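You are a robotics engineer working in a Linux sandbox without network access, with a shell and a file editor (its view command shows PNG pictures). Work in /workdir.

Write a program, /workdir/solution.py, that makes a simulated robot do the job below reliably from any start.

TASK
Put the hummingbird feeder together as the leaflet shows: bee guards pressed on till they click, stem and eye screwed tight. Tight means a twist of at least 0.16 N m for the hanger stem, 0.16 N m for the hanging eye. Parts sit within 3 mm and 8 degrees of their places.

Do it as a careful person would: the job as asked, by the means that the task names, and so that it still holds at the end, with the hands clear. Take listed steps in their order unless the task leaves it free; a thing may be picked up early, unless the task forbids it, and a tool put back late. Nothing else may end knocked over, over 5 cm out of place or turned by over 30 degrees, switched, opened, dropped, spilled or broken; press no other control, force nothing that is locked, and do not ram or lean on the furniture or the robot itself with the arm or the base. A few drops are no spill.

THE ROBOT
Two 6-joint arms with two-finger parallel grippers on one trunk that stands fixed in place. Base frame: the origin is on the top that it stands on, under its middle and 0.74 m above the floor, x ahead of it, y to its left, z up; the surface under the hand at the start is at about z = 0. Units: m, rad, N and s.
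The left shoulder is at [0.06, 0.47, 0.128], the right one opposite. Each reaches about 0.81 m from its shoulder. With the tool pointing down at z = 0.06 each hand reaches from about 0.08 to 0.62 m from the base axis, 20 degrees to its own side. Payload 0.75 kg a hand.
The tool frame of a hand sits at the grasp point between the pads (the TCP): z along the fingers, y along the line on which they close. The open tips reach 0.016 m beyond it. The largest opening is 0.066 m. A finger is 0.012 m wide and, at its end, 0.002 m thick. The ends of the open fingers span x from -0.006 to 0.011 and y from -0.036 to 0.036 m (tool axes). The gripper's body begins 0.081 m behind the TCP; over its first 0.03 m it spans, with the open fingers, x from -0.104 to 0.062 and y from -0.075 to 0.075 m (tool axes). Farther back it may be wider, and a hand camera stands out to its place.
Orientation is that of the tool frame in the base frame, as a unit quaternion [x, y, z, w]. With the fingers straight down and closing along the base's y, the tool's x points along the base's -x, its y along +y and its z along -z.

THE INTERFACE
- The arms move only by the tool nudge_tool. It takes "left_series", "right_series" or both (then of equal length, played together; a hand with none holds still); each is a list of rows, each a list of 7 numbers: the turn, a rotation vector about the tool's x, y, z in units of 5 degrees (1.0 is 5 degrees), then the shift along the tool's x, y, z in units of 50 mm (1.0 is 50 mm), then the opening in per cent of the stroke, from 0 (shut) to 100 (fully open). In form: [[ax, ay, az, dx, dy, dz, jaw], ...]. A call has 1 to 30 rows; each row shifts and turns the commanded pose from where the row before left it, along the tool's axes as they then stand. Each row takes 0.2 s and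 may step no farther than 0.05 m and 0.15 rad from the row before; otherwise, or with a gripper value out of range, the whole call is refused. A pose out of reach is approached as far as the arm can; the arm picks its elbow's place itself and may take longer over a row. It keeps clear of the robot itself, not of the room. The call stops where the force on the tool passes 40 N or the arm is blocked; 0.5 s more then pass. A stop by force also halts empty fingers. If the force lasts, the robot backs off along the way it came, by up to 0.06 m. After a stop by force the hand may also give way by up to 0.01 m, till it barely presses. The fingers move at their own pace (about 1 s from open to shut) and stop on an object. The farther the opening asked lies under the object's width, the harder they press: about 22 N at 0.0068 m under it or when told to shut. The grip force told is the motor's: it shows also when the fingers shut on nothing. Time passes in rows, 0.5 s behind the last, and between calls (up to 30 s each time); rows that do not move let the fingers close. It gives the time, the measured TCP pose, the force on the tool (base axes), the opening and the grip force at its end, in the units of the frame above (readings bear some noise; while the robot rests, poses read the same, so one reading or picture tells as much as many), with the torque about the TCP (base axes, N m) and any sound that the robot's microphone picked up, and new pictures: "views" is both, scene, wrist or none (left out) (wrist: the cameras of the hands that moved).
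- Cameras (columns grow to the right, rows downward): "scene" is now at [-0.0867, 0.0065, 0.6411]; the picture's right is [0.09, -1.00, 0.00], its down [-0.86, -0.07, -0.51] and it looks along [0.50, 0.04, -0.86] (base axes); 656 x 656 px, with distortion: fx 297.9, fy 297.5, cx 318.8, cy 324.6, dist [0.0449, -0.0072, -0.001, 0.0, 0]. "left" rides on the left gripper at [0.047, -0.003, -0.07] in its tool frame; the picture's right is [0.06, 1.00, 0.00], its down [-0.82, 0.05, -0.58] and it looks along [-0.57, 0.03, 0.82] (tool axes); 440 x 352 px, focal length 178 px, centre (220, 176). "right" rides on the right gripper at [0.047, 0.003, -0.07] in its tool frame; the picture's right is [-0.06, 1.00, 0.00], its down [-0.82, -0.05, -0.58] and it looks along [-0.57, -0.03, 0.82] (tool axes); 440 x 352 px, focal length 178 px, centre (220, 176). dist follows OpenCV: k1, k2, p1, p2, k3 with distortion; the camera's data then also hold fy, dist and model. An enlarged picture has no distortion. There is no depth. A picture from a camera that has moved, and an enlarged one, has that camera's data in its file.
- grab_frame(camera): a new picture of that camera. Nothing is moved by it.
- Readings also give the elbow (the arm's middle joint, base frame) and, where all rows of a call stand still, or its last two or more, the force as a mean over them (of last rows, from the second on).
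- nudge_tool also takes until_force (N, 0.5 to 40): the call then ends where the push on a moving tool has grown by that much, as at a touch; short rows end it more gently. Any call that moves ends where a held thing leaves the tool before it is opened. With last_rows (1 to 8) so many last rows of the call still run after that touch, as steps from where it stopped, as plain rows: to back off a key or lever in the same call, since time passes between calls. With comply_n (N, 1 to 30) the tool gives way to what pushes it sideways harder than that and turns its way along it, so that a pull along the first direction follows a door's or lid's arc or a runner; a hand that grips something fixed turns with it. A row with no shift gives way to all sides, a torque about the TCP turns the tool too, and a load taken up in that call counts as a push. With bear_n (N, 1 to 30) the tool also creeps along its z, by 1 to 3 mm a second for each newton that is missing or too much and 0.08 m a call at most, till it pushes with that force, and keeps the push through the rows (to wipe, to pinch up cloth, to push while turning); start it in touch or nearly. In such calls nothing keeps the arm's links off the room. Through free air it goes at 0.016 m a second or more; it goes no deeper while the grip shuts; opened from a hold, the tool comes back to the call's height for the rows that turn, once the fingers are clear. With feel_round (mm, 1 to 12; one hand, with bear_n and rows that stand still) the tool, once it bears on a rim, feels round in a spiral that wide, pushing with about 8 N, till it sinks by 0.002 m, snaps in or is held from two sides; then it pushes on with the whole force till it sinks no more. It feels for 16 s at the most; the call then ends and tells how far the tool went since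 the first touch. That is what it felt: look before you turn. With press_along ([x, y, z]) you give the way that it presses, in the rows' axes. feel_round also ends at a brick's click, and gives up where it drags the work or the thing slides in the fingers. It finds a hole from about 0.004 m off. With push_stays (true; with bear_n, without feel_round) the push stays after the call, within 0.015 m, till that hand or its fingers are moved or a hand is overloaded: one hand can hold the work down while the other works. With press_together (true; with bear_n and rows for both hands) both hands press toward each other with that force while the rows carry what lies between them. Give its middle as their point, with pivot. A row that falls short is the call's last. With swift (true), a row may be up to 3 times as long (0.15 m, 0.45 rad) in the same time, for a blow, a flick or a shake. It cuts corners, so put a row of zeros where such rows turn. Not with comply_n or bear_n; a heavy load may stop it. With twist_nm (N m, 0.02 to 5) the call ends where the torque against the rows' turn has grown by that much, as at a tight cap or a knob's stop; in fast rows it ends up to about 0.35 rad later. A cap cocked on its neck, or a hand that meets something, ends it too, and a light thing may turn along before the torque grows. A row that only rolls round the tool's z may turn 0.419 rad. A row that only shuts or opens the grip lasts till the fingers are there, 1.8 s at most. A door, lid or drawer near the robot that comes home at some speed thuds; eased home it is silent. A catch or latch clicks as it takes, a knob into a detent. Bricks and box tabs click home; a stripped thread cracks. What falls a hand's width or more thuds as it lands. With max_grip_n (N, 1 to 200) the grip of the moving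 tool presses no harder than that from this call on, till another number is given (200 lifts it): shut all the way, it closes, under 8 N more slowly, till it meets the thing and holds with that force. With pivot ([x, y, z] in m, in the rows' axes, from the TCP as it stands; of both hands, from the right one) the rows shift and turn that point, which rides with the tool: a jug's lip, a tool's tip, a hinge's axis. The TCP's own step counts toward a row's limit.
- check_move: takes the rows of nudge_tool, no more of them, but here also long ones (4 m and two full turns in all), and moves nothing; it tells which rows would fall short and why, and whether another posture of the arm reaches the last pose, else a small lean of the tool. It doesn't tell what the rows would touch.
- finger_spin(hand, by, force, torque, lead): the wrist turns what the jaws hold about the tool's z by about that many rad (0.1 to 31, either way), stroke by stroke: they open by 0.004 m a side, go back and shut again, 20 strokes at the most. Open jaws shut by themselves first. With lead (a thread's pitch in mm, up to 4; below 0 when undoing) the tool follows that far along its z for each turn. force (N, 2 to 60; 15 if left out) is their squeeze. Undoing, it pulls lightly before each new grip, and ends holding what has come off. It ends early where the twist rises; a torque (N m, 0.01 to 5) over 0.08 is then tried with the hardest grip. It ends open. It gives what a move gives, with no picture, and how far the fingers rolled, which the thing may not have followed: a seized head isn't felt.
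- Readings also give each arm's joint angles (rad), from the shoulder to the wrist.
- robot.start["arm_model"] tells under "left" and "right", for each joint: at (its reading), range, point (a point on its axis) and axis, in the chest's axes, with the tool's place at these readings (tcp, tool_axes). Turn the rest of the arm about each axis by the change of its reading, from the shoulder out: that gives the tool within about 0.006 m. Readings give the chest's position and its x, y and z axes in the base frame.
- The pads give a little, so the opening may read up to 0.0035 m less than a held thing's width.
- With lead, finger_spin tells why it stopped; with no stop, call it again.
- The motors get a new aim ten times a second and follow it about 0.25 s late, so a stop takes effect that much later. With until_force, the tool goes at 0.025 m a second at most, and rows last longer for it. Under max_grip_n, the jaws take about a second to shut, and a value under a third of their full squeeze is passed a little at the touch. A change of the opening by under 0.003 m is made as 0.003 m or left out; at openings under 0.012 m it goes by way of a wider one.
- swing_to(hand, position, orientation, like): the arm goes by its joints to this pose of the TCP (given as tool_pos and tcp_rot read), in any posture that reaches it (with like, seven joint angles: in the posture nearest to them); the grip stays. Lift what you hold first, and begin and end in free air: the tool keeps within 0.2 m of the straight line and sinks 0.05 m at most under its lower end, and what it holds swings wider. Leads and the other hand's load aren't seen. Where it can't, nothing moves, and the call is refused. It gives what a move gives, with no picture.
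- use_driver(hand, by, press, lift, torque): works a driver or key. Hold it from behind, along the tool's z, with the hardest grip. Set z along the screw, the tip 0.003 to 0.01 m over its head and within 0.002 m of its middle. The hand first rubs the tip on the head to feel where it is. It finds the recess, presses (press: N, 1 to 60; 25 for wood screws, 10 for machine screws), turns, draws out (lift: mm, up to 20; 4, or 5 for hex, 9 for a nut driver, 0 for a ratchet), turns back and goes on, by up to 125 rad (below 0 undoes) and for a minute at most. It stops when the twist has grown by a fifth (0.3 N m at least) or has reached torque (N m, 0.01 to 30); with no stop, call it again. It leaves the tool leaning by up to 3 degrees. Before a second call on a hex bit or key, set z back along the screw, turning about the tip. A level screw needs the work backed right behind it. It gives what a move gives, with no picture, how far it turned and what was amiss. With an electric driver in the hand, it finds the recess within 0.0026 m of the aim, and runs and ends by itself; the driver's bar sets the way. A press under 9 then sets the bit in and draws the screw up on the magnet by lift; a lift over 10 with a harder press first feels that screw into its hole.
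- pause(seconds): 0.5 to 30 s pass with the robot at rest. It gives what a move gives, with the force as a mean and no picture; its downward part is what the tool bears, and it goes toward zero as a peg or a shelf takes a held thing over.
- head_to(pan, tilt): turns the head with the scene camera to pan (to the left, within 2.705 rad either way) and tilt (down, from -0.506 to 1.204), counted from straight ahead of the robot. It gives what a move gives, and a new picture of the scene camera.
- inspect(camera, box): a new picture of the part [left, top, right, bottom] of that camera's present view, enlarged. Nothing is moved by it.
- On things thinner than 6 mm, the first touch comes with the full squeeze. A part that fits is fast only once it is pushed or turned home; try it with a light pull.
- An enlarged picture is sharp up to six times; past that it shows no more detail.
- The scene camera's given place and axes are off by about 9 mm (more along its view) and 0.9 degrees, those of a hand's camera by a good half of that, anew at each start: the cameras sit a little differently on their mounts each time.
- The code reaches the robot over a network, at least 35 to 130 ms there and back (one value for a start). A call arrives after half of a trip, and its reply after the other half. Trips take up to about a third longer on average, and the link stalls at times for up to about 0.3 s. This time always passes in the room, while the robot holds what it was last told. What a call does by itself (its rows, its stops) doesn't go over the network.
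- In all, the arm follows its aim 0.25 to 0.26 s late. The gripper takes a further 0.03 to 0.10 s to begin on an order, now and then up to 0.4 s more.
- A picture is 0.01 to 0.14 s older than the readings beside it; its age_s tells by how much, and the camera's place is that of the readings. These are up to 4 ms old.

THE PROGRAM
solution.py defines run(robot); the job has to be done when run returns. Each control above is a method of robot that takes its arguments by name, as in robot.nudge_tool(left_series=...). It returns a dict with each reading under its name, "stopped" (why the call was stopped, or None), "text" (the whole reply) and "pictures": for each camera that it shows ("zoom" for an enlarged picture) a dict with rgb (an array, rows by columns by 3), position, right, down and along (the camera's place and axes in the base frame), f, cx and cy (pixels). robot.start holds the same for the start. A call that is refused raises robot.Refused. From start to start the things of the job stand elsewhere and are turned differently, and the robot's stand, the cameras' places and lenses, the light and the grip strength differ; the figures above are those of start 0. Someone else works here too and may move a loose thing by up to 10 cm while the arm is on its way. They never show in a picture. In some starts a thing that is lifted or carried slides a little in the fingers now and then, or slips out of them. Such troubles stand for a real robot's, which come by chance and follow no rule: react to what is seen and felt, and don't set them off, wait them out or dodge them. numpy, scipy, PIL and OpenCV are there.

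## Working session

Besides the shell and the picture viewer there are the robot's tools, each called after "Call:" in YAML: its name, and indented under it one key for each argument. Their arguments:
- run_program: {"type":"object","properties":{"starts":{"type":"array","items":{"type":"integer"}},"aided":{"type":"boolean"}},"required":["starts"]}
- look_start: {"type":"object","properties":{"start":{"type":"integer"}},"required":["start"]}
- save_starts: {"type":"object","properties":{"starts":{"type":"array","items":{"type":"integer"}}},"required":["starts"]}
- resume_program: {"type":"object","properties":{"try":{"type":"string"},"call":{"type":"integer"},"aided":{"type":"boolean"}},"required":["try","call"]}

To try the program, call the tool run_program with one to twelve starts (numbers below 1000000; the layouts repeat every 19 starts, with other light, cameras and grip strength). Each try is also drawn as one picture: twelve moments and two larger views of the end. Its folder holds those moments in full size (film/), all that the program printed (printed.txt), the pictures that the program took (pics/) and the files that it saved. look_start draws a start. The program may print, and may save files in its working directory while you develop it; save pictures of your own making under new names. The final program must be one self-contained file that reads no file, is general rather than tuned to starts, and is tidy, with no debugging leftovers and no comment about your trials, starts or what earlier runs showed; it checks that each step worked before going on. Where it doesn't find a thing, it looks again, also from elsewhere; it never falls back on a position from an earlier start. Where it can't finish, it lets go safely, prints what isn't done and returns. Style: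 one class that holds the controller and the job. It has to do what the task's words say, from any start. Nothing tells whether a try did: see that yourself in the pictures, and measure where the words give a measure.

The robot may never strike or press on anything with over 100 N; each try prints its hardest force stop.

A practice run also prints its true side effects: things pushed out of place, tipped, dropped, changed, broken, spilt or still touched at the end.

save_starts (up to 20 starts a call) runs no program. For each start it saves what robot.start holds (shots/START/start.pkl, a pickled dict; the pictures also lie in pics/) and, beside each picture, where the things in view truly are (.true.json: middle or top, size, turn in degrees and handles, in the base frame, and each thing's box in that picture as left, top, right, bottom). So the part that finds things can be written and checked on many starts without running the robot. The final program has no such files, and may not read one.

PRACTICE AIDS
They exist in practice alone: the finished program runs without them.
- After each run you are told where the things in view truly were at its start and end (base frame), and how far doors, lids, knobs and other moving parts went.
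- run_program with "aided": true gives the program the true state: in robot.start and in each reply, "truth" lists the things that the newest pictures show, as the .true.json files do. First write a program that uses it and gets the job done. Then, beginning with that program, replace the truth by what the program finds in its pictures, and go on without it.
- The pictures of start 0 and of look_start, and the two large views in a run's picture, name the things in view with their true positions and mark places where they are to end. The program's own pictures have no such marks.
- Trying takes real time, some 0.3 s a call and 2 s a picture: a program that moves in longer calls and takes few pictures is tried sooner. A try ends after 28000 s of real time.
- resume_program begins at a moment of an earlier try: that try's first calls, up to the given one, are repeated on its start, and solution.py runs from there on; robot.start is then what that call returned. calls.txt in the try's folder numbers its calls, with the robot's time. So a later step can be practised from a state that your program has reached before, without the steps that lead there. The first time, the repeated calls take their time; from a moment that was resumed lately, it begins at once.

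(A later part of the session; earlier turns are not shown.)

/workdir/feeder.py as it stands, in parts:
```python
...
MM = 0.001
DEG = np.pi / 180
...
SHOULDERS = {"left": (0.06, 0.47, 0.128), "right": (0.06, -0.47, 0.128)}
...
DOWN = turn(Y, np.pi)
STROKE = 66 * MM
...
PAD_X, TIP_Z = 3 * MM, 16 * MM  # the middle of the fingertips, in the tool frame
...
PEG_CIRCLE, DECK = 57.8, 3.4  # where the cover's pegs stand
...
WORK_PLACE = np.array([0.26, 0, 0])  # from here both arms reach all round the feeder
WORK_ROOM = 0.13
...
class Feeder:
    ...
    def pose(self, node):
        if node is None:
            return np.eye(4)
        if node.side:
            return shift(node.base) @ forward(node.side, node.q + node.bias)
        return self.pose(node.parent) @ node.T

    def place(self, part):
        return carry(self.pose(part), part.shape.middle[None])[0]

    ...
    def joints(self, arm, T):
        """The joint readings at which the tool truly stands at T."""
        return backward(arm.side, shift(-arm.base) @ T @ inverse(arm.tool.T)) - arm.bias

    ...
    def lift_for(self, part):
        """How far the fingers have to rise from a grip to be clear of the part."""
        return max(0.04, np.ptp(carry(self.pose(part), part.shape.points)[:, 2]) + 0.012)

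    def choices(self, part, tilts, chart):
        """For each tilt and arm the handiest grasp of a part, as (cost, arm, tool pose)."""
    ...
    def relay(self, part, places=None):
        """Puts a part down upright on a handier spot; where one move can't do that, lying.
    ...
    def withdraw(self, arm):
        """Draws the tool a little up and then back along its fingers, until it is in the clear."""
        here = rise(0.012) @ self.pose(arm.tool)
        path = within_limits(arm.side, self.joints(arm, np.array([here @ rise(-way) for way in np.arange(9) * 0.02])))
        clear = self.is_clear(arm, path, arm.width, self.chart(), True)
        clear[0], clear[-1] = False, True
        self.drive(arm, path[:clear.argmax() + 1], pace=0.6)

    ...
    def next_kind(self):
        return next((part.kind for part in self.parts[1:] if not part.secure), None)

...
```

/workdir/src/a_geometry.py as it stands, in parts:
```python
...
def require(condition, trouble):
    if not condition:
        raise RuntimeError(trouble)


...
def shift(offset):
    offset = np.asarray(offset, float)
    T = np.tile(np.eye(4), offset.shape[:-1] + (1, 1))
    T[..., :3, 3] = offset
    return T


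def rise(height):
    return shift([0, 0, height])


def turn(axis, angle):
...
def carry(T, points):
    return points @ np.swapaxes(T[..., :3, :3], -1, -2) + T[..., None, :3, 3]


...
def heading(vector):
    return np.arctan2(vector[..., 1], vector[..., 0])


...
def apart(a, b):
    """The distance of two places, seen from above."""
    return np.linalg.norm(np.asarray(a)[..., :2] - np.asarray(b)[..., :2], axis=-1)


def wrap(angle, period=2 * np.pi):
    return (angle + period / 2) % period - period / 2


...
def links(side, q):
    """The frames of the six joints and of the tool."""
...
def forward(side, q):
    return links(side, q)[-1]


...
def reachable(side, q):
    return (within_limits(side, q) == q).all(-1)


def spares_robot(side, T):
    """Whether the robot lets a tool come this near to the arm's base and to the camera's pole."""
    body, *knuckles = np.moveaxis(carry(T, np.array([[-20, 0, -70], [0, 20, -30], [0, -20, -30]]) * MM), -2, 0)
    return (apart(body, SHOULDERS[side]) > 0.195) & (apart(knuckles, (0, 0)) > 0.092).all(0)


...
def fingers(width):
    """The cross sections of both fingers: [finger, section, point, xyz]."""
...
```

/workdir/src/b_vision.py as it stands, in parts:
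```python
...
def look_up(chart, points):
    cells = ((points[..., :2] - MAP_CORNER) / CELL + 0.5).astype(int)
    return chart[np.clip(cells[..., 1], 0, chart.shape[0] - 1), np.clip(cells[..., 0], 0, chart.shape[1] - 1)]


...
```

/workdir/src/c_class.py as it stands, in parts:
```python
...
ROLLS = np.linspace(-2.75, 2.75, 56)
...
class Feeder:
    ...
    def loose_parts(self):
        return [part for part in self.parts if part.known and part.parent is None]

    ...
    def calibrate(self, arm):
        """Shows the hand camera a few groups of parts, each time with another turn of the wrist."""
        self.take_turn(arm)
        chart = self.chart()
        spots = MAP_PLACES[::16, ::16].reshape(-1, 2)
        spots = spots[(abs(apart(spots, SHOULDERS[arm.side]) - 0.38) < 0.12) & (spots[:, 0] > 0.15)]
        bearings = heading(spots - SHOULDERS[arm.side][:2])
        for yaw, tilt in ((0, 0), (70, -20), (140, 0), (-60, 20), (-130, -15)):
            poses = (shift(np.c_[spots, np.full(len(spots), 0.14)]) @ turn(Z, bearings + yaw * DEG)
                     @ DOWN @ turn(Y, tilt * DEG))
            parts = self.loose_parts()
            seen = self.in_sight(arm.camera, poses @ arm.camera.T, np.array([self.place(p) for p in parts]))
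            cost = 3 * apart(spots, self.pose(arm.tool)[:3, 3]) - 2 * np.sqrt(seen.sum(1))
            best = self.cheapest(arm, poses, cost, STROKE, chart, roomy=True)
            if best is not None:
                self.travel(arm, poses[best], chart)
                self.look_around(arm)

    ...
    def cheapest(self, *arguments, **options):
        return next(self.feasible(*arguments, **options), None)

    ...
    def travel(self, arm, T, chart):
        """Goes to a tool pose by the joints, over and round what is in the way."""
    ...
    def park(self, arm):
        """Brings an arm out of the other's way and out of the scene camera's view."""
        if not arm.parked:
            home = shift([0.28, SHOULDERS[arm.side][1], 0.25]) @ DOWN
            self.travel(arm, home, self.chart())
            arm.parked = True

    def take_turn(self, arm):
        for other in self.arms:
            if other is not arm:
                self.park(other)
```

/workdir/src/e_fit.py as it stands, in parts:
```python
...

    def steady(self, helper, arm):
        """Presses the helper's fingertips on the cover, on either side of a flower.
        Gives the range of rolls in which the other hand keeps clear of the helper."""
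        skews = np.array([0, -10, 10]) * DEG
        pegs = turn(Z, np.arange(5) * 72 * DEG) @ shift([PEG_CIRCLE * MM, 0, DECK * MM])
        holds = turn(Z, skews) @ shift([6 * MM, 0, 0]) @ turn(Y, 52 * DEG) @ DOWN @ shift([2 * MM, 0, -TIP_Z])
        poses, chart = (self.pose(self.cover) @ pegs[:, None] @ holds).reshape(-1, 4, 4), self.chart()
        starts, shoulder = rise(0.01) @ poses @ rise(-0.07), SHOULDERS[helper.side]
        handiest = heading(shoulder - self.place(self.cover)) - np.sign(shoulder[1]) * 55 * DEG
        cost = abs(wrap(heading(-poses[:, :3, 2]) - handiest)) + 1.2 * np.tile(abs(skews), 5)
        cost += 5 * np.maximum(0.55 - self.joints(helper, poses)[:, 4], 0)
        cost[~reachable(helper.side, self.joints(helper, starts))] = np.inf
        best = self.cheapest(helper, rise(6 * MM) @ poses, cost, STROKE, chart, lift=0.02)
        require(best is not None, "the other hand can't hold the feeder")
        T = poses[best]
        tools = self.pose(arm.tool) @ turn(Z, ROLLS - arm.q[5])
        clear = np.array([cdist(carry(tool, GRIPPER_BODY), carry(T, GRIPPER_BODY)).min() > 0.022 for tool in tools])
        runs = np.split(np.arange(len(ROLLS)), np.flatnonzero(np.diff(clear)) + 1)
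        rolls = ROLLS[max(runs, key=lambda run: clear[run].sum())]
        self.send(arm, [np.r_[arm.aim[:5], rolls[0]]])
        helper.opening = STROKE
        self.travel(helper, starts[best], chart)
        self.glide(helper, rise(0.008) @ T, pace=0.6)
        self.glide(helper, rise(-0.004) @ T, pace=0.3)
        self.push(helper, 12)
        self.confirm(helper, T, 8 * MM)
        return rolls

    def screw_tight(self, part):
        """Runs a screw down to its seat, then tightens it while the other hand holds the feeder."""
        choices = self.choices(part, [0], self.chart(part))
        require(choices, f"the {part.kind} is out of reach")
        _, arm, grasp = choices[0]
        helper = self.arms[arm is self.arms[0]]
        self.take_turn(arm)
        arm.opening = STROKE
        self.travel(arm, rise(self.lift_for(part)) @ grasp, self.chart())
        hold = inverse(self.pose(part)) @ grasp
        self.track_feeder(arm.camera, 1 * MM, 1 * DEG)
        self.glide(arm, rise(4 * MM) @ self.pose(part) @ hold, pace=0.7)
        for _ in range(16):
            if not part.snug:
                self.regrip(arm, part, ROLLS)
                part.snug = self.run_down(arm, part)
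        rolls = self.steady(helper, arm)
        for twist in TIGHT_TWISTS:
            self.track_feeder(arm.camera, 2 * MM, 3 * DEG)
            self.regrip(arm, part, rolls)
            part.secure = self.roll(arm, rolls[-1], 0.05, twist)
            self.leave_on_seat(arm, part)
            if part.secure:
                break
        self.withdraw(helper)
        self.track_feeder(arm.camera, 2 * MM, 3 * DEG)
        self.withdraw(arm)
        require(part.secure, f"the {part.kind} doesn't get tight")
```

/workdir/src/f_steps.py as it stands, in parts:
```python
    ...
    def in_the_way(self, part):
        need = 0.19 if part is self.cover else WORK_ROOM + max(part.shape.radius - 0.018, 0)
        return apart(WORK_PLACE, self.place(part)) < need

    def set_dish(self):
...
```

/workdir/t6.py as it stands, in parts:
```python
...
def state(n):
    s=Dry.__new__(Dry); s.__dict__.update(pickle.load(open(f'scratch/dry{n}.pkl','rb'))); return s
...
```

```bash
cd /workdir && cat src/b_vision.py; cat dev.py; cat t6.py; cat dry.sh mk.sh
```

```text
# ---------------------------------------------------------------- pictures

def view_of(picture, camera):
    """A picture without distortion, taken by this camera."""
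    image, f = picture["rgb"], picture["f"]
    centre = np.array([picture["cx"], picture["cy"]]) - 0.5
    if picture.get("dist") is not None:
        lens = np.array([[f, 0, centre[0]], [0, picture["fy"], centre[1]], [0, 0, 1]])
        plain = np.array([[f, 0, centre[0]], [0, f, centre[1]], [0, 0, 1]])
        image = cv2.undistort(image, lens, np.array(picture["dist"], float), None, plain)
    return Record(image=cv2.GaussianBlur(image.astype(np.float32), (0, 0), 0.7), f=f, centre=centre,
                  size=np.array(image.shape[1::-1]), camera=camera, colours={})


def camera_pose(picture):
    T = shift(picture["position"])
    axes = np.c_[picture["right"], picture["down"], picture["along"]]
    T[:3, :3] = Rotation.from_matrix(axes).as_matrix()
    return T


def project(view, points):
    return points[..., :2] / np.maximum(points[..., 2:], 5 * MM) * view.f + view.centre


def cast(view, T, pixels, height):
    """Where the rays through these pixels of a camera at T meet a level plane."""
    flat = (pixels - view.centre) / view.f
    rays = np.concatenate([flat, np.ones_like(flat[..., :1])], -1) @ T[:3, :3].T
    return T[:3, 3] + rays * (height - T[2, 3]) / np.minimum(rays[..., 2:], -0.01)


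def sample(view, pixels):
    return cv2.remap(view.image, pixels.astype(np.float32), None, cv2.INTER_CUBIC,
                     borderMode=cv2.BORDER_REPLICATE)


def likeness(rgb, colour):
    """From 0 to 1, how well pixels fit a part's colour."""
    if colour == "warm":
        return np.maximum(likeness(rgb, "red"), likeness(rgb, "gold"))
    r, g, b = rgb[..., 0], rgb[..., 1], rgb[..., 2]
    top = np.maximum(np.maximum(r, g), np.maximum(b, 0)) + 10
    if colour == "red":
        score = np.minimum((r - np.maximum(g, b)) / top - 0.25, 0.25 - (g - b) / top) / 0.06
    elif colour == "gold":
        score = np.minimum((np.minimum(r, g) - b) / top - 0.14, 0.45 - (r - g) / top) / 0.04
    else:
        score = np.minimum((np.minimum(np.minimum(r, g), b) / top - 0.8) / 0.03, (top - 120) / 15)
    return 1 / (1 + np.exp(-np.clip(score, -20, 20)))


def colour_map(view, colour):
    if colour not in view.colours:
        view.colours[colour] = likeness(view.image, colour)
    return view.colours[colour]


def paint(image, corners, value=1):
    """Fills the convex hull of some pixel places."""
    hull = cv2.convexHull(np.round(np.clip(corners, -4000, 4000) * 8).astype(np.int32))
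    cv2.fillConvexPoly(image, hull, value, shift=3)


def blank(view):
    return np.zeros(view.size[::-1], np.uint8)


def silhouette(view, shape, T, mask, value=1):
    """Paints a shape at T (camera frame) into a mask."""
    points = carry(T, shape.points)
    pixels = project(view, points)
    for piece in shape.pieces:
        if points[piece, 2].min() > 5 * MM:
            paint(mask, pixels[piece], value)
    return mask


def grown(mask, radius):
    return cv2.dilate(mask, cv2.getStructuringElement(cv2.MORPH_ELLIPSE, (2 * radius + 1,) * 2))


def outline(view, shape, T, hidden):
    """The visible outline of a shape: its points on the shape, pixels, normals and weights."""
    points = carry(T, shape.points)
    pixels = project(view, points).astype(np.float32)
    own = np.zeros(2 * view.size[::-1], np.uint8)
    a, b = [np.zeros(0, int)], [np.zeros(0, int)]
    for piece in shape.pieces:
        if points[piece, 2].min() > 10 * MM:
            hull = cv2.convexHull(pixels[piece], returnPoints=False)[:, 0] + piece.start
            paint(own, pixels[hull] * 2 + 0.5)
            a.append(hull)
            b.append(np.roll(hull, -1))
    a, b = np.concatenate(a), np.concatenate(b)
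    run = pixels[b] - pixels[a]
    length = np.linalg.norm(run, axis=1) + 1e-9
    begins = np.r_[0, np.cumsum(length)]
    along = np.arange(0, begins[-1], 2.0)
    k = np.searchsorted(begins, along, "right") - 1
    a, b, share = a[k], b[k], ((along - begins[k]) / length[k])[:, None]
    at = pixels[a] + run[k] * share
    normal = run[k][:, ::-1] * [1, -1] / length[k, None]
    keep = ((at > 4) & (at < view.size - 5)).all(1)
    for distance in (1.2, 3):
        u, v = np.clip(np.round((at + normal * distance) * 2 + 0.5), 0, 2 * view.size - 1).astype(int).T
        keep &= (own[v, u] == 0) & (hidden[v // 2, u // 2] == 0)
    share = share * points[a, 2:] / (share * points[a, 2:] + (1 - share) * points[b, 2:])
    on_shape = shape.points[a] * (1 - share) + shape.points[b] * share
    return on_shape[keep], at[keep], normal[keep], shape.trust[a][keep]


def find_edges(view, at, normal, colour, reach):
    """How far along each normal the part's colour ends, and where such an edge was found."""
    offsets = np.arange(-reach - 3, reach + 3.01, 0.5)
    rgb = sample(view, at[:, None] + normal[:, None] * offsets[:, None])
    slope = np.linalg.norm(rgb[:, 7:-5] - rgb[:, 5:-7], axis=2)
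    like = likeness(rgb, colour)
    inside = np.maximum(like[:, 2:-10], like[:, :-12])
    outside = np.minimum(like[:, 10:-2], like[:, 12:])
    score = slope * inside * (1 - outside) * np.exp(-0.5 * (offsets[6:-6] / reach) ** 2)
    score = score[:, 1:-1] * (slope[:, 1:-1] >= np.maximum(slope[:, :-2], slope[:, 2:]))
    i, k = np.arange(len(at)), score.argmax(1)
    before, peak, after = slope[i, k], slope[i, k + 1], slope[i, k + 2]
    fine = 0.25 * (before - after) / np.minimum(before - 2 * peak + after, -1e-6)
    return offsets[k + 7] + fine, score[i, k] > 4


def fit_outline(view, shape, start, expected, doubt, hidden):
    """Fits a shape's outline to a picture.  Gives the pose (camera frame), the share of the outline
    that was found, and the information matrix and vector about the twist from the expected pose."""
    scale = view.f / carry(start, shape.middle[None])[0, 2]
    prior = np.zeros((7, 7))
    prior[:6, :6] = np.linalg.inv(doubt)
    prior[6, 6] = 1 / (0.2 + 0.04 * MM * scale) ** 2  # a seventh unknown: edges that all lie too far out
    T, swell = start, 0.0
    for reach in (3 + MM * scale, 2.5 + 0.4 * MM * scale, 3, 2):
        on_shape, at, normal, trust = outline(view, shape, T, hidden)
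        total = len(at)
        if total < 10:
            return None
        offset, found = find_edges(view, at, normal, shape.colour, reach)
        on_shape, normal, trust = on_shape[found], normal[found], trust[found]
        edge = at[found] + normal * offset[found, None]
        for _ in range(3):
            points = carry(T, on_shape)
            error = ((project(view, points) - edge) * normal).sum(1) + swell
            slope = np.c_[normal, -(normal * points[:, :2]).sum(1) / points[:, 2]]
            slope = (slope * view.f / points[:, 2:]) @ T[:3, :3]
            J = np.c_[slope, np.cross(on_shape, slope), np.ones(len(error))]
            weight = 1.3 * trust / (1 + (error / (0.4 * reach)) ** 2) ** 2
            H, now = J.T @ (J * weight[:, None]), np.r_[gap(expected, T), swell]
            pull = H @ now - J.T @ (weight * error)
            change = np.linalg.solve(H + prior, pull) - now
            T, swell = T @ step(change[:6]), swell + change[6]
    link = H[:6, 6] / (H[6, 6] + prior[6, 6])
    return Record(T=T, total=total, share=(abs(error) < 0.8 + 0.15 * MM * scale).sum() / total,
                  H=H[:6, :6] - np.outer(link, H[6, :6]), pull=pull[:6] - link * pull[6])


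def match_silhouette(view, shape, poses, window, hidden):
    """The best score and pose among these poses (camera frame), shifted by up to window pixels."""
    evidence = np.where(hidden, 0, 2 * colour_map(view, shape.colour) - 1).astype(np.float32)
    square = np.ones((7, 7), np.uint8)
    best = -1.0, poses[0]
    for T in poses:
        pixels = project(view, carry(T, shape.points))
        low, high = np.maximum(pixels.min(0), 0), np.minimum(pixels.max(0), view.size)
        if (high - low).min() < 3:
            continue
        cell = max(1, (high - low).max() / (160 if shape.radius > 0.06 else 56))
        corner, margin = low - 4 * cell, int(np.ceil(window / cell))
        size = np.ceil((high - low) / cell + 8).astype(int)
        mask = np.zeros(size[::-1], np.uint8)
        for piece in shape.pieces:
            paint(mask, (pixels[piece] - corner) / cell)
        inner, outer = mask - 0.8 * cv2.erode(mask, square), cv2.dilate(mask, square) - mask
        template = (inner / max(inner.sum(), 1) - outer / max(outer.sum(), 1)) / 2
        area = cv2.warpAffine(evidence, np.c_[np.eye(2) * cell, corner - margin * cell],
                              tuple(size + 2 * margin), flags=cv2.INTER_LINEAR | cv2.WARP_INVERSE_MAP)
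        _, score, _, at = cv2.minMaxLoc(cv2.matchTemplate(area, template.astype(np.float32), cv2.TM_CCORR))
        if score > best[0]:
            depth = carry(T, shape.middle[None])[0, 2]
            best = score, shift(np.r_[(np.array(at) - margin) * cell * depth / view.f, 0]) @ T
    return best


# ---------------------------------------------------------------- the map of the table

CELL = 2.5 * MM
MAP_CORNER = np.array([-0.3, -0.9])
MAP_PLACES = np.stack(np.meshgrid(MAP_CORNER[0] + CELL * np.arange(480),
                                  MAP_CORNER[1] + CELL * np.arange(720)), -1)


def look_up(chart, points):
    cells = ((points[..., :2] - MAP_CORNER) / CELL + 0.5).astype(int)
    return chart[np.clip(cells[..., 1], 0, chart.shape[0] - 1), np.clip(cells[..., 0], 0, chart.shape[1] - 1)]


def robot_heights():
    """The camera's pole and the bases of the arms."""
    heights = np.zeros(MAP_PLACES.shape[:2], np.float32)
    for radius, height in ((0.054, 0.015), (0.04, 0.05), (0.024, 1.0)):
        heights[apart(MAP_PLACES, (0, 0)) < radius] = height
    for shoulder in SHOULDERS.values():
        offset = MAP_PLACES - shoulder[:2]
        heights[(offset[..., 0] < 0) & (abs(offset[..., 1]) < 0.06)] = 0.09
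        for radius, height in ((0.108, 0.025), (0.075, 0.08), (0.06, 0.19)):
            heights = np.maximum(heights, np.float32(height) * (apart(MAP_PLACES, shoulder) < radius))
    return heights


def leaflet_heights(view, T):
    """The leaflet, which leans back from a straight edge, and the wall behind it."""
    places = np.concatenate([MAP_PLACES, np.zeros_like(MAP_PLACES[..., :1])], -1)
    rgb = sample(view, project(view, carry(inverse(T), places)))
    hue = rgb / (rgb.sum(-1, keepdims=True) + 1) - 1 / 3
    x, y = MAP_PLACES[..., 0], MAP_PLACES[..., 1]
    table = np.median(hue[(x > 0.08) & (x < 0.4) & (abs(y) < 0.35)], 0)
    other = (hue @ table < 0.4 * table @ table) & (x > 0.3) & (abs(y) < 0.62)
    other = cv2.morphologyEx(other.astype(np.uint8), cv2.MORPH_OPEN, np.ones((9, 9), np.uint8))
    other[:, -1] = 1
    labels = cv2.connectedComponents(other)[1]
    front = x[0, (labels == labels[0, -1]).argmax(1)]
    lines = np.arange(0.3, 0.67, CELL)[:, None, None] + np.arange(-0.25, 0.25, 0.01)[:, None] * (y[:, 0] + 0.2)
    lines = lines.reshape(-1, len(front))
    line = lines[(abs(lines - front) < 4 * MM).sum(1).argmax()]  # what lies before it are parts
    edge = cv2.erode(np.maximum(front, line).astype(np.float32)[:, None], np.ones((13, 1), np.uint8))
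    return np.where(x > edge, np.minimum(0.02 + 4.5 * (x - edge), 0.3), 0).astype(np.float32)
import sys,os,pickle,time,traceback,numpy as np,cv2
sys.path.insert(0,'/workdir')
import feeder as F
from feeder import *
np.set_printoptions(precision=2,suppress=True,linewidth=200)
cv2.setNumThreads(1)
NAMES={'feeder dish':'dish','feeder cover':'cover','feeder flower':'flower','ant moat':'moat','bee guard':'guard','hanger stem':'stem','hanging eye':'eye'}
OUT=[None]
def say(*a):
    if OUT[0] is None: OUT[0]=open('dev.txt','w')
    print(*a,file=OUT[0],flush=True)
class Tap:
    def __init__(s,robot,n=0):
        s.r=robot; s.start=robot.start; s.Refused=robot.Refused; s.n=n; s.last=dict(robot.start)
        s.f=open('tape.pkl','wb'); pickle.dump(('start',{},dict(robot.start),n),s.f)
    def __getattr__(s,name):
        def call(**kw):
            s.n+=1
            try: r=getattr(s.r,name)(**kw)
            except s.Refused as e:
                pickle.dump((name,kw,str(e),s.n),s.f); say(s.n,'REFUSED',name,e); raise
            pickle.dump((name,kw,dict(r),s.n),s.f); s.f.flush(); s.last.update(r); s.reply=r
            return r
        return call
def tape(path):
    with open(path,'rb') as f:
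        while True:
            try: yield pickle.load(f)
            except EOFError: return
class End(BaseException): pass
class Replay:
    class Refused(Exception): pass
    def __init__(s,folder,n=0):
        s.it=tape(folder+'/tape.pkl'); _,_,s.start,s.n=next(s.it); s.last=dict(s.start)
        while s.n<n:
            _,_,r,s.n=next(s.it)
            if isinstance(r,dict): s.last.update(r)
    def __getattr__(s,name):
        def call(**kw):
            try: nm,k,r,s.n=next(s.it)
            except StopIteration: raise End('tape over')
            if nm!=name: raise End(f'diverged at {s.n}: {name} vs {nm}')
            if isinstance(r,str): raise s.Refused(r)
            s.last.update(r); s.reply=r; return r
        return call
def overlay(f,view,part,T0=None,scale=2):
    im=cv2.resize(np.clip(view.image,0,255).astype(np.uint8),None,fx=scale,fy=scale,interpolation=cv2.INTER_CUBIC) if not hasattr(view,'drawn') else view.drawn
    hid=f.hidden(view,part)
    for T,c in ((T0,(255,0,255)),(f.relation(part,view.camera)[0],(0,0,255))):
        if T is None: continue
        _,at,n,_=outline(view,part.shape,T,hid)
        for p in (at+0.5)*scale-0.5: cv2.circle(im,tuple(np.round(p*8).astype(int)),5,c,-1,cv2.LINE_AA,3)
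    if len(at):
        off,ok=find_edges(view,at,n,part.shape.colour,2.5)
        for p in ((at+n*off[:,None])[ok]+0.5)*scale-0.5: cv2.circle(im,tuple(np.round(p*8).astype(int)),4,(0,255,0),-1,cv2.LINE_AA,3)
    view.drawn=im; return im
LASTFIT=[None]
_fit=F.fit_outline
def fit_(*a): LASTFIT[0]=r=_fit(*a); return r
F.fit_outline=fit_
class Dev(Feeder):
    DRAW=None; VERB=1
    def tag(s): return f'[{s.robot.n} {s.robot.last.get("time",0):.0f}s]'
    def nm(s,p): return p.kind+str([x.columns for x in s.parts].index(p.columns))
    def true(s,part):
        T=[t for t in s.robot.last.get('truth',[]) if NAMES.get(t['name'])==part.kind]
        if not T: return None
        return min(T,key=lambda t:np.linalg.norm(t['centre']-s.place(part)))
    def observe(s,view,part,*a,**k):
        T0=s.relation(part,view.camera)[0]; LASTFIT[0]=None
        r=super().observe(view,part,*a,**k); f=LASTFIT[0]
        T1,J=s.relation(part,view.camera); d=gap(T0,T1); t=s.true(part)
        if r is not None or s.VERB>1:
            say(s.tag(),'  obs',view.camera.name,'z%.1f'%(view.f/view.camera.f),s.nm(part),r,'share %.2f/%d'%(f.share,f.total) if f else '','d',d[:3]*1000,np.round(d[3:]/DEG,1),*(('err',np.round((s.place(part)-t['centre'])*1000,1),'tilt',t['tilt']) if t else ()))
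        if s.DRAW and s.DRAW(s.robot.n,r): cv2.imwrite(f'/workdir/v/o{s.robot.n:04d}.png',overlay(s,view,part,T0)[...,::-1])
        return r
    def tint(s,view,part):
        r=super().tint(view,part)
        if part.parent is not None or r is None or r<0.45: say(s.tag(),'  tint',view.camera.name,s.nm(part),part.fitted,r if r is None else round(float(r),2))
        return r
    def grip(s,arm,part,*a):
        try: return super().grip(arm,part,*a)
        finally: say(s.tag(),'  grip',s.nm(part),'w %.1f'%(arm.width*1000),'N',s.robot.last[arm.side+'_grip_force'])
    def follow(s,arm,goals):
        super().follow(arm,goals)
        e=(forward(arm.side,arm.q)-forward(arm.side,goals[-1]))[:3,3]*1000
        if s.VERB>0: say(s.tag(),'  go',arm.side[0],len(goals),np.round(s.pose(arm.tool)[:3,3]*1000).astype(int),'e',np.round(e,1),'dq',np.round((arm.q-goals[-1])*1000).astype(int),'F',s.robot.last.get(arm.side+'_contact_force'))
    def enter(s,arm,part):
        n=s.robot.n; r=super().enter(arm,part)
        say(s.tag(),'enter',s.nm(part),r,'off',s.off_seat(part)[:3,3]*1000,'entry',KINDS[part.kind].entry,'calls',s.robot.n-n); return r
    def roll(s,arm,end,stride,twist):
        q=arm.q[5]; r=super().roll(arm,end,stride,twist); p=s.load(arm)
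        say(s.tag(),'roll %.2f -> %.2f'%(q,arm.q[5]),r,'T',s.robot.last[arm.side+'_ft_torque'][2],'F',s.robot.last['left_contact_force'],s.robot.last['right_contact_force'],'w',arm.width,'off',s.off_seat(p)[:3,3]*1000,s.robot.last['stopped']); return r
    def track_feeder(s,*a):
        r=super().track_feeder(*a)
        say(s.tag(),'track %.1f'%(r/DEG),*[(k,t['centre'],t['yaw'],t['tilt']) for k in ('cover','stem','eye') for t in s.robot.last.get('truth',[]) if NAMES.get(t['name'])==k and t['centre'][2]>0.04]); return r
    def attempt(s,action,*a):
        s.save(action.__name__+' '+str(s.next_kind())); return super().attempt(action,*a)
    def free_hands(s):
        say(s.tag(),'FREE HANDS'); return super().free_hands()
    def fine_move(s,arm,off,tol):
        r=super().fine_move(arm,off,tol)
        if tol[0]==1: say(s.tag(),'  seek',off[:2]*1000,'z %.1f'%(s.pose(arm.tool)[2,3]*1000),'F',s.robot.last[arm.side+'_contact_force'])
        return r
    def let_go(s,arm,*a):
        p=s.load(arm)
        if p: say(s.tag(),'let_go',s.nm(p),'at',s.pose(p)[:3,3]*1000,'lean %.1f'%(lean(s.pose(p))/DEG),'w',arm.width,'F',s.robot.last.get(arm.side+'_contact_force'))
        return super().let_go(arm,*a)
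    def take_readings(s,r):
        extra={k:v for k,v in r.items() if not k.startswith(('left','right','chest','head')) and k not in('time','text','stopped','pictures','truth')}
        extra.pop('stops so far',0)
        if extra: say(s.tag(),'  EXTRA',extra)
        if 'out of reach' in r['text']: say(s.tag(),'  REACH',r['text'][-250:])
        return super().take_readings(r)
    def save(s,label=''):
        pickle.dump({k:v for k,v in s.__dict__.items() if k!='robot'},open(f'ck{s.robot.n}.pkl','wb')); say(s.tag(),'CHECKPOINT',label)
def show(s,x):
    if isinstance(x,Record): return x.side if getattr(x,'side',None) else s.nm(x) if hasattr(x,'kind') else '.'
    if isinstance(x,np.ndarray) and x.shape==(4,4): return '%s/%.0f'%(np.round(x[:3,3]*1000).astype(int),lean(x)/DEG)
    if isinstance(x,dict): return '{..}'
    return str(x)[:60]
def trace(name):
    if not hasattr(Feeder,name): return
    def f(s,*a,**k):
        say(s.tag(),name,*[show(s,x) for x in a]); t=time.process_time()
        try: r=getattr(super(Dev,s),name)(*a,**k)
        except Exception as e:
            if not hasattr(e,'told'): e.told=1; say(s.tag(),name,'RAISED',repr(e),'' if type(e) is RuntimeError else traceback.format_exc())
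            raise
        if r is not True and r is not None: say(s.tag(),name,'->',show(s,r),'w',[round(a.width*1000,1) for a in s.arms])
        return r
    setattr(Dev,name,f)
for n in 'advance take_stock survey calibrate pick relay put_down fetch set_dish fit screw_tight steady press_home withdraw finish'.split(): trace(n)
def make(robot,ck=None):
    if ck:
        s=Dev.__new__(Dev); s.__dict__.update(pickle.load(open(ck,'rb'))); n=int(os.path.basename(ck)[2:-4])
        s.robot=Tap(robot,n) if not isinstance(robot,Replay) else robot
        return s
    return Dev(Tap(robot) if not isinstance(robot,Replay) else robot)
def calib(s):
    for a in s.arms:
        sd=np.sqrt(np.diag(s.P))*1000
        say(a.side,'bias',a.bias*1000,'sd',sd[a.columns][:6],'base',a.base*1000,'mount',a.camera.T[:3,3]*1000,'sd',sd[a.camera.columns][:3])

def rest(s):
    try: s.assemble()
    except Exception as e: print('Giving up',e)
    s.finish()
"""Planning only: a perfect robot."""
from t4 import *
import t4
class Dry(Feeder):
    def send(s,arm,aims,**o):
        arm.aim=aims[-1]; s.stopped='torque' if 'twist_nm' in o else ''
        if abs(aims[-1][5]-arm.q[5])>0.1: arm.q=np.r_[arm.q[:5],aims[-1][5]]
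        if not s.load(arm): arm.width=min(arm.opening,STROKE)
    def follow(s,arm,goals):
        goals=np.array(goals); 
        ok=reachable(arm.side,goals)&spares_robot(arm.side,forward(arm.side,goals))
        if not ok.all(): s.log.append('!limit'+str([f.name for f in traceback.extract_stack()[-5:-1]])+str(np.round(goals[~ok][0],2)))
        arm.q=goals[-1]; s.send(arm,[arm.q])
    def take_command(s,arm): pass
    def picture(s,*a,**k): return None
    def observe(s,*a,**k): return True
    def track_feeder(s,*a): return 0
    def looks_seated(s,*a): return True
    def survey(s):
        for a in s.arms: s.park(a)
    def look_around(s,a): pass
    def push(s,arm,f): s.sounds.append('snap')
    def grip(s,arm,part,grasp,width):
        s.glide(arm,grasp); s.attach(part,arm.tool); arm.width=width; arm.opening=0
    def put_down(s,arm,part,rest):
        s.log.append(f'{part.kind}{arm.side[0]}'+('_' if lean(rest)>0.3 else '')); super().put_down(arm,part,rest)
    def roll(s,arm,end,stride,twist):
        arm.q=np.r_[arm.q[:5],end]; arm.aim=arm.q; return True
    def steady(s,h,a):
        r=super().steady(h,a); s.log.append('rolls%.1f'%(r[-1]-r[0])); return r
    def free_hands(s):
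        if s.setbacks==1 and not getattr(s,'dumped',0): s.dumped=1; pickle.dump(s.__dict__|{'robot':None},open(f'scratch/dry{s.n}.pkl','wb'))
        super().free_hands()
    def travel(s,arm,T,chart):
        s.last_travel=(arm,T,chart); super().travel(arm,T,chart)
def state(n):
    s=Dry.__new__(Dry); s.__dict__.update(pickle.load(open(f'scratch/dry{n}.pkl','rb'))); return s
t4.Feeder=Dry
import builtins
for n in map(int,sys.argv[1].split(',')) if __name__=='__main__' else ():
    s=t4.load(n%19); s.log=[]; s.n=n; t=time.process_time()
    tr=[t for t in json.load(open(f'shots/{n%19}/pics/000_scene.true.json'))['things'] if t['name'] not in NAMES] or [{'centre':[0.66,-0.19,0],'yaw':-88}]
    L=shift(np.r_[tr[0]['centre'][:2],0])@turn(Z,(tr[0]['yaw']+90)*DEG); P=carry(inverse(L),np.concatenate([MAP_PLACES,MAP_PLACES[...,:1]*0],-1))
    s.fixed_heights=np.maximum(s.fixed_heights,np.where((P[...,0]>-0.1)&(abs(P[...,1])<0.225),np.minimum(0.02+4.5*(P[...,0]+0.1),0.3),0).astype(np.float32))
    rng=np.random.default_rng(n)
    for p in s.parts:
        if not p.known: s.assume(p,None,resting(p.kind,np.array([0.3,-0.3,0]),0.0),np.zeros(6)); s.log.append('?')
    if n>=19:
        for p in rng.choice(s.parts,4,replace=False):
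            for _ in range(30):
                a=rng.uniform(0,6.3); T=shift(rng.uniform(0.04,0.1)*np.array([np.cos(a),np.sin(a),0]))@shift(p.T[:3,3])@turn(Z,rng.uniform(-1,1))@shift(-p.T[:3,3])@p.T
                if (look_up(s.chart(p).wide,carry(T,s.bulk(p).points))<0.0065).all(): p.T=T; break
    F.print=lambda *a: s.log.append('['+' '.join(map(str,a))+' @%s]'%s.next_kind()) if 'together' not in a[0] else None
    F.TRIES=2; s.build()
    print(n,'%.0fs'%(time.process_time()-t),' '.join(s.log),flush=True)
#!/bin/sh
cd /workdir; python3 t6.py $1 > o1.txt 2>&1 & python3 t6.py $2 > o2.txt 2>&1; wait; cat o1.txt o2.txt | sed 's/\[Giving up.*//' | cut -c1-${3:-500}
#!/bin/sh
cd /workdir && cat src/[a-f]_*.py > feeder.py && python3 -c "import feeder"
```

```bash
cd /workdir && cat t4.py && python3 - <<'E'
import re
p='src/f_steps.py'; s=open(p).read()
s=s.replace('''        need = 0.19 if part is self.cover else WORK_ROOM + max(part.shape.radius - 0.018, 0)
        return apart(WORK_PLACE, self.place(part)) < need
''','''        """Whether a part lies on the work place, or would be shut in between that and the camera's pole."""
        need = 0.19 if part is self.cover else WORK_ROOM + max(part.shape.radius - 0.018, 0)
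        return apart(WORK_PLACE, self.place(part)) < need or apart((0.06, 0), self.place(part)) < 0.07
''')
open(p,'w').write(s)
E
./mk.sh && ./dry.sh 1 18 900
```

```text
from dev import *
import json
class R:
    class Refused(Exception): pass
def load(n):
    r=R(); r.start=pickle.load(open(f'shots/{n}/start.pkl','rb')); s=Feeder(r)
    tr=json.load(open(f'shots/{n}/pics/000_scene.true.json'))
    tr=tr['things']
    pic=r.start['pictures']['scene']; s.head.T=camera_pose(pic)
    for t in tr:
        k=NAMES.get(t['name'])
        if not k: continue
        p=next(p for p in s.parts if p.kind==k and not p.known)
        c=np.array(t.get('centre',t.get('middle')),float); c[2]=0
        tilt=t.get('tilt',0)
        yaw=t['yaw']*DEG-(np.pi/2 if k=='eye' else 0)
        s.assume(p,None,resting(k,c,yaw,tilt*DEG if tilt>20 else 0.0),np.zeros(6))
    for a in s.arms:
        a.q=backward(a.side,shift([0.28,SHOULDERS[a.side][1],0.25])@DOWN); a.parked=True
    return s
if __name__=='__main__':
  for n in range(19):
    s=load(n); out=[]
    for p in s.parts:
        if not p.known: out.append(p.kind+'?'); continue
        ch=s.chart(p)
        ok=[t for t in TILTS if s.choices(p,[t],ch)]
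        if 0 not in ok: out.append(f'{p.kind}{np.round(s.place(p)[:2]*1000).astype(int)}{ok}')
    print(n,' '.join(out))
1 13s flowerl guardl moatr eyer_ dishl steml_ steml [Setback: the other hand can't hold the feeder @stem] [Setback: the other hand can't hold the feeder @stem] 
18 14s flowerr guardr guardr dishl stemr rolls1.1 eyer_ eyer rolls5.5
```

```bash
cd /workdir && cat > t9.py <<'E'
from t6 import *
n=int(sys.argv[1]); s=state(n)
for p in s.parts: print(p.kind,np.round(s.place(p)*1000).astype(int),p.fitted,end='; ')
print()
print('cover yaw',heading(s.pose(s.cover)[:3,0])/DEG)
skews = np.array([0, -10, 10]) * DEG
pegs = turn(Z, np.arange(5) * 72 * DEG) @ shift([PEG_CIRCLE * MM, 0, DECK * MM])
holds = turn(Z, skews) @ shift([6 * MM, 0, 0]) @ turn(Y, 52 * DEG) @ DOWN @ shift([2 * MM, 0, -TIP_Z])
poses, chart = (s.pose(s.cover) @ pegs[:, None] @ holds).reshape(-1, 4, 4), s.chart()
for helper in s.arms:
    print(helper.side,helper.parked,helper.q)
    starts=rise(0.01) @ poses @ rise(-0.07)
    for T,S in zip(poses,starts):
        q=s.joints(helper,rise(6*MM)@T)
        if reachable(helper.side,q):
            frames = shift(helper.base) @ np.array(links(helper.side, q + helper.bias))
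            cl=[(carry(Tt,pts)[:,2]-look_up(h,carry(Tt,pts))).min()*1000 for Tt,pts,h in ((frames[-1],fingers(STROKE).reshape(-1,3),chart.tight),(frames[-1],GRIPPER_BODY,chart.wide),(frames[2],FOREARM_BODY,chart.wide))]
            print('  head %.0f'%(heading(-T[:3,2])/DEG),q,'start',reachable(helper.side,s.joints(helper,S)),'spares',spares_robot(helper.side,forward(helper.side,q)),np.round(cl))
E
python3 t9.py 1
```

```text
dish [260   0  58] False; cover [260   0  43] True; flower [293 -48  40] True; flower [261  57  40] True; flower [205  18  40] True; flower [224 -46  40] True; flower [316  17  40] True; guard [293 -47  55] True; guard [261  58  55] True; guard [315  17  55] True; guard [225 -46  55] True; guard [205  19  55] True; stem [260   0  96] True; moat [ 175 -225   12] False; eye [ 400 -200    8] False; 
cover yaw -55.000000000000014
left False [-1.17  0.6   1.2   0.    1.34  2.75]
  head 17 [-0.76  1.03  0.73 -0.79  1.84 -1.09] start False spares True [  5.  10. 132.]
  head 27 [-0.74  0.89  1.   -0.83  1.64 -1.09] start True spares True [  5.  10. 134.]
  head 89 [-0.86  0.23  2.24 -1.71  0.56 -0.9 ] start True spares True [  5.  10. 145.]
  head 79 [-0.8   0.28  2.15 -1.48  0.71 -0.97] start True spares True [  5.  10. 144.]
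  head 99 [-0.94  0.19  2.31 -2.05  0.41 -0.75] start True spares True [  5.  10. 146.]
right True [ 0.   -0.46  1.94  0.    1.66  0.  ]
  head -55 [0.7  0.52 1.73 1.06 1.12 1.05] start True spares True [  5.  -6. 128.]
  head -65 [0.71 0.44 1.86 1.18 0.96 1.06] start True spares True [  5. -14. 141.]
  head -45 [0.7  0.6  1.58 0.96 1.28 1.03] start True spares True [  5. -14. 113.]
```

```bash
cd /workdir && python3 - <<'E'
p='src/e_fit.py'; s=open(p).read()
old=s[s.index('    def steady(self, helper, arm):'):s.index('        tools = self.pose(arm.tool) @ turn(Z, ROLLS - arm.q[5])')]
new='''    def foothold(self, helper):
        """A tool pose with the fingertips on the cover, on either side of a flower, or None."""
        skews = np.array([0, -10, 10]) * DEG
        pegs = turn(Z, np.arange(5) * 72 * DEG) @ shift([PEG_CIRCLE * MM, 0, DECK * MM])
        holds = turn(Z, skews) @ shift([6 * MM, 0, 0]) @ turn(Y, 52 * DEG) @ DOWN @ shift([2 * MM, 0, -TIP_Z])
        poses, shoulder = (self.pose(self.cover) @ pegs[:, None] @ holds).reshape(-1, 4, 4), SHOULDERS[helper.side]
        handiest = heading(shoulder - self.place(self.cover)) - np.sign(shoulder[1]) * 55 * DEG
        cost = abs(wrap(heading(-poses[:, :3, 2]) - handiest)) + 1.2 * np.tile(abs(skews), 5)
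        cost += 5 * np.maximum(0.55 - self.joints(helper, poses)[:, 4], 0)
        cost[~reachable(helper.side, self.joints(helper, rise(0.01) @ poses @ rise(-0.07)))] = np.inf
        best = self.cheapest(helper, rise(6 * MM) @ poses, cost, STROKE, self.chart(), lift=0.02)
        return None if best is None else poses[best]

    def steady(self, helper, arm):
        """Holds the feeder down with the helper.  Gives the rolls at which the other hand keeps clear of it."""
        T = self.foothold(helper)
        require(T is not None, "the other hand can't hold the feeder")
'''
s=s.replace(old,new)
s=s.replace("        self.travel(helper, starts[best], chart)\n","        self.travel(helper, rise(0.01) @ T @ rise(-0.07), self.chart())\n")
old=s[s.index("        choices = self.choices(part, [0], self.chart(part))\n        require(choices, f\"the {part.kind} is out of reach\")"):s.index("        self.take_turn(arm)\n        arm.opening = STROKE\n        self.travel(arm, rise(self.lift_for(part)) @ grasp, self.chart())\n        hold")]
new='''        choices = [(arm, grasp) for _, arm, grasp in self.choices(part, [0], self.chart(part))
                   if self.foothold(self.other(arm)) is not None]
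        if not choices:
            for neighbour in self.loose_parts():
                if not neighbour.secure:
                    self.relay(neighbour)
        require(choices, f"the hands have no room to tighten the {part.kind}")
        arm, grasp = choices[0]
        helper = self.other(arm)
'''
s=s.replace(old,new)
s=s.replace('''        self.withdraw(arm)
        require(part.secure, f"the {part.kind} doesn't get tight")''','''        self.withdraw(arm)
        part.snug = part.secure
        require(part.secure, f"the {part.kind} doesn't get tight")''')
open(p,'w').write(s)
p='src/c_class.py'; s=open(p).read()
s=s.replace('''    def take_turn(self, arm):
        for other in self.arms:
            if other is not arm:
                self.park(other)''','''    def other(self, arm):
        return self.arms[arm is self.arms[0]]

    def take_turn(self, arm):
        self.park(self.other(arm))''')
open(p,'w').write(s)
E
./mk.sh && ./dry.sh 1,4,9,19,20,21,22,23,24,25,26,27 28,29,30,31,32,33,34,35,36,37 600
```

```text
1 18s flowerl guardl moatr eyer_ dishl steml_ steml rolls1.1 eyer rolls5.5
4 11s guardr guardr moatl dishl flowerl steml rolls0.6 eyer rolls5.5
9 9s flowerl !limit['put_down', 'put_down', 'glide', 'drive'][-0.65  0.55  1.51 -0.06  1.28  2.9 ] dishl steml rolls1.1 moatr eyel rolls5.5
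19 4s dishl flowerr [Setback: no flower can be gripped @flower] [Setback: no flower can be gripped @flower] 
20 16s flowerl guardl eyel_ dishl steml_ steml rolls1.1 eyel_ eyel rolls5.5
21 10s guardl dishl flowerr steml rolls0.6 eyel rolls5.5
22 5s flowerl guardl guardl dishl [Setback: no flower can be gripped @flower] [Setback: no flower can be gripped @flower] 
23 5s guardr guardr moatl dishl flowerl [Setback: no flower can be gripped @flower] [Setback: no flower can be gripped @flower] 
24 34s flowerl flowerl guardr guardr guardr eyer_ dishl guardr steml rolls1.1 eyer_ eyer_ eyer_ eyer_ eyer_ eyer_ [Setback: no eye can be gripped @eye] eyer_ eyer_ eyer_ eyer_ eyer_ eyer_ [Setback: no eye can be gripped @eye] 
25 12s flowerr flowerr flowerr dishr guardl steml_ steml rolls1.1 eyel rolls5.5
26 15s flowerr flowerr guardl guardl dishl flowerr steml_ steml rolls1.1 moatl eyer rolls5.5
27 13s flowerr moatr dishl stemr rolls0.9 eyel_ eyel rolls5.5
28 14s flowerl moatr dishr steml rolls1.1 eyel rolls5.5
29 11s guardl steml_ eyer_ dishl flowerr steml [Setback: there is no free way @stem] [Setback: there is no free way @stem] 
30 11s guardl dishr flowerl guardr steml_ steml rolls1.2 eyer_ eyer rolls5.5
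31 10s guardr dishr flowerr flowerl stemr rolls1.1 eyer rolls5.5
32 13s flowerr flowerr guardr dishl flowerr guardr guardl steml_ steml rolls1.1 eyel rolls5.5
33 13s flowerr guardr moatr dishl flowerr flowerl guardr guardr steml_ steml rolls1.1 eyel_ eyel rolls5.5
34 10s flowerl flowerl guardr dishl steml_ steml rolls1.1 eyel rolls5.5
35 12s flowerl stemr dishl flowerr guardr rolls1.1 moatl eyer_ eyer rolls5.5
36 9s guardr guardr dishr flowerr guardl steml rolls1.1 [Setback: no eye can be gripped @eye] [Setback: no eye can be gripped @eye] 
37 10s flowerr guardr guardr dishl stemr rolls1.1 eyer rolls5.5
```

```bash
cd /workdir && cat > t10.py <<'E'
from t6 import *
ims=[]
for n in map(int,sys.argv[1].split(',')):
    s=state(n); print(n,s.next_kind(),[(p.kind,tuple(int(v) for v in np.round(s.place(p)[:2]*1000))) for p in s.loose_parts() if not p.secure])
    h=s.chart().tight; im=cv2.applyColorMap(np.clip(np.sqrt(h/0.12)*255,0,255).astype(np.uint8),cv2.COLORMAP_JET)
    for p in s.loose_parts():
        if p.kind==s.next_kind(): cv2.circle(im,tuple(((s.place(p)[:2]-MAP_CORNER)/CELL).astype(int)),14,(255,255,255),1)
    im=np.ascontiguousarray(im[110:610,80:400].transpose(1,0,2)[::-1,::-1]); cv2.putText(im,str(n),(5,20),0,0.7,(255,255,255),2); ims.append(im)
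while len(ims)%3: ims.append(ims[0]*0)
cv2.imwrite('v/a.png',np.vstack([np.hstack(ims[i:i+3]) for i in range(0,len(ims),3)]))
E
python3 t10.py 19,22,23,24,29,36
```

```text
19 flower [('flower', (6, -106)), ('guard', (449, -198)), ('guard', (477, 130)), ('guard', (431, 144)), ('guard', (282, -190)), ('guard', (424, -94)), ('stem', (604, 112)), ('moat', (518, 34)), ('eye', (370, -347))]
22 flower [('flower', (-36, -222)), ('guard', (275, 325)), ('guard', (410, -249)), ('guard', (225, 275)), ('guard', (288, -354)), ('guard', (46, -121)), ('stem', (550, 254)), ('moat', (421, -37)), ('eye', (238, -210))]
23 flower [('flower', (81, -331)), ('guard', (516, 115)), ('guard', (307, -153)), ('guard', (275, -250)), ('guard', (350, -300)), ('guard', (368, -87)), ('stem', (568, 226)), ('moat', (400, 225)), ('eye', (137, -80))]
24 eye [('eye', (425, -100))]
29 stem [('moat', (91, -134)), ('eye', (250, -200))]
36 eye [('eye', (615, 99))]
```

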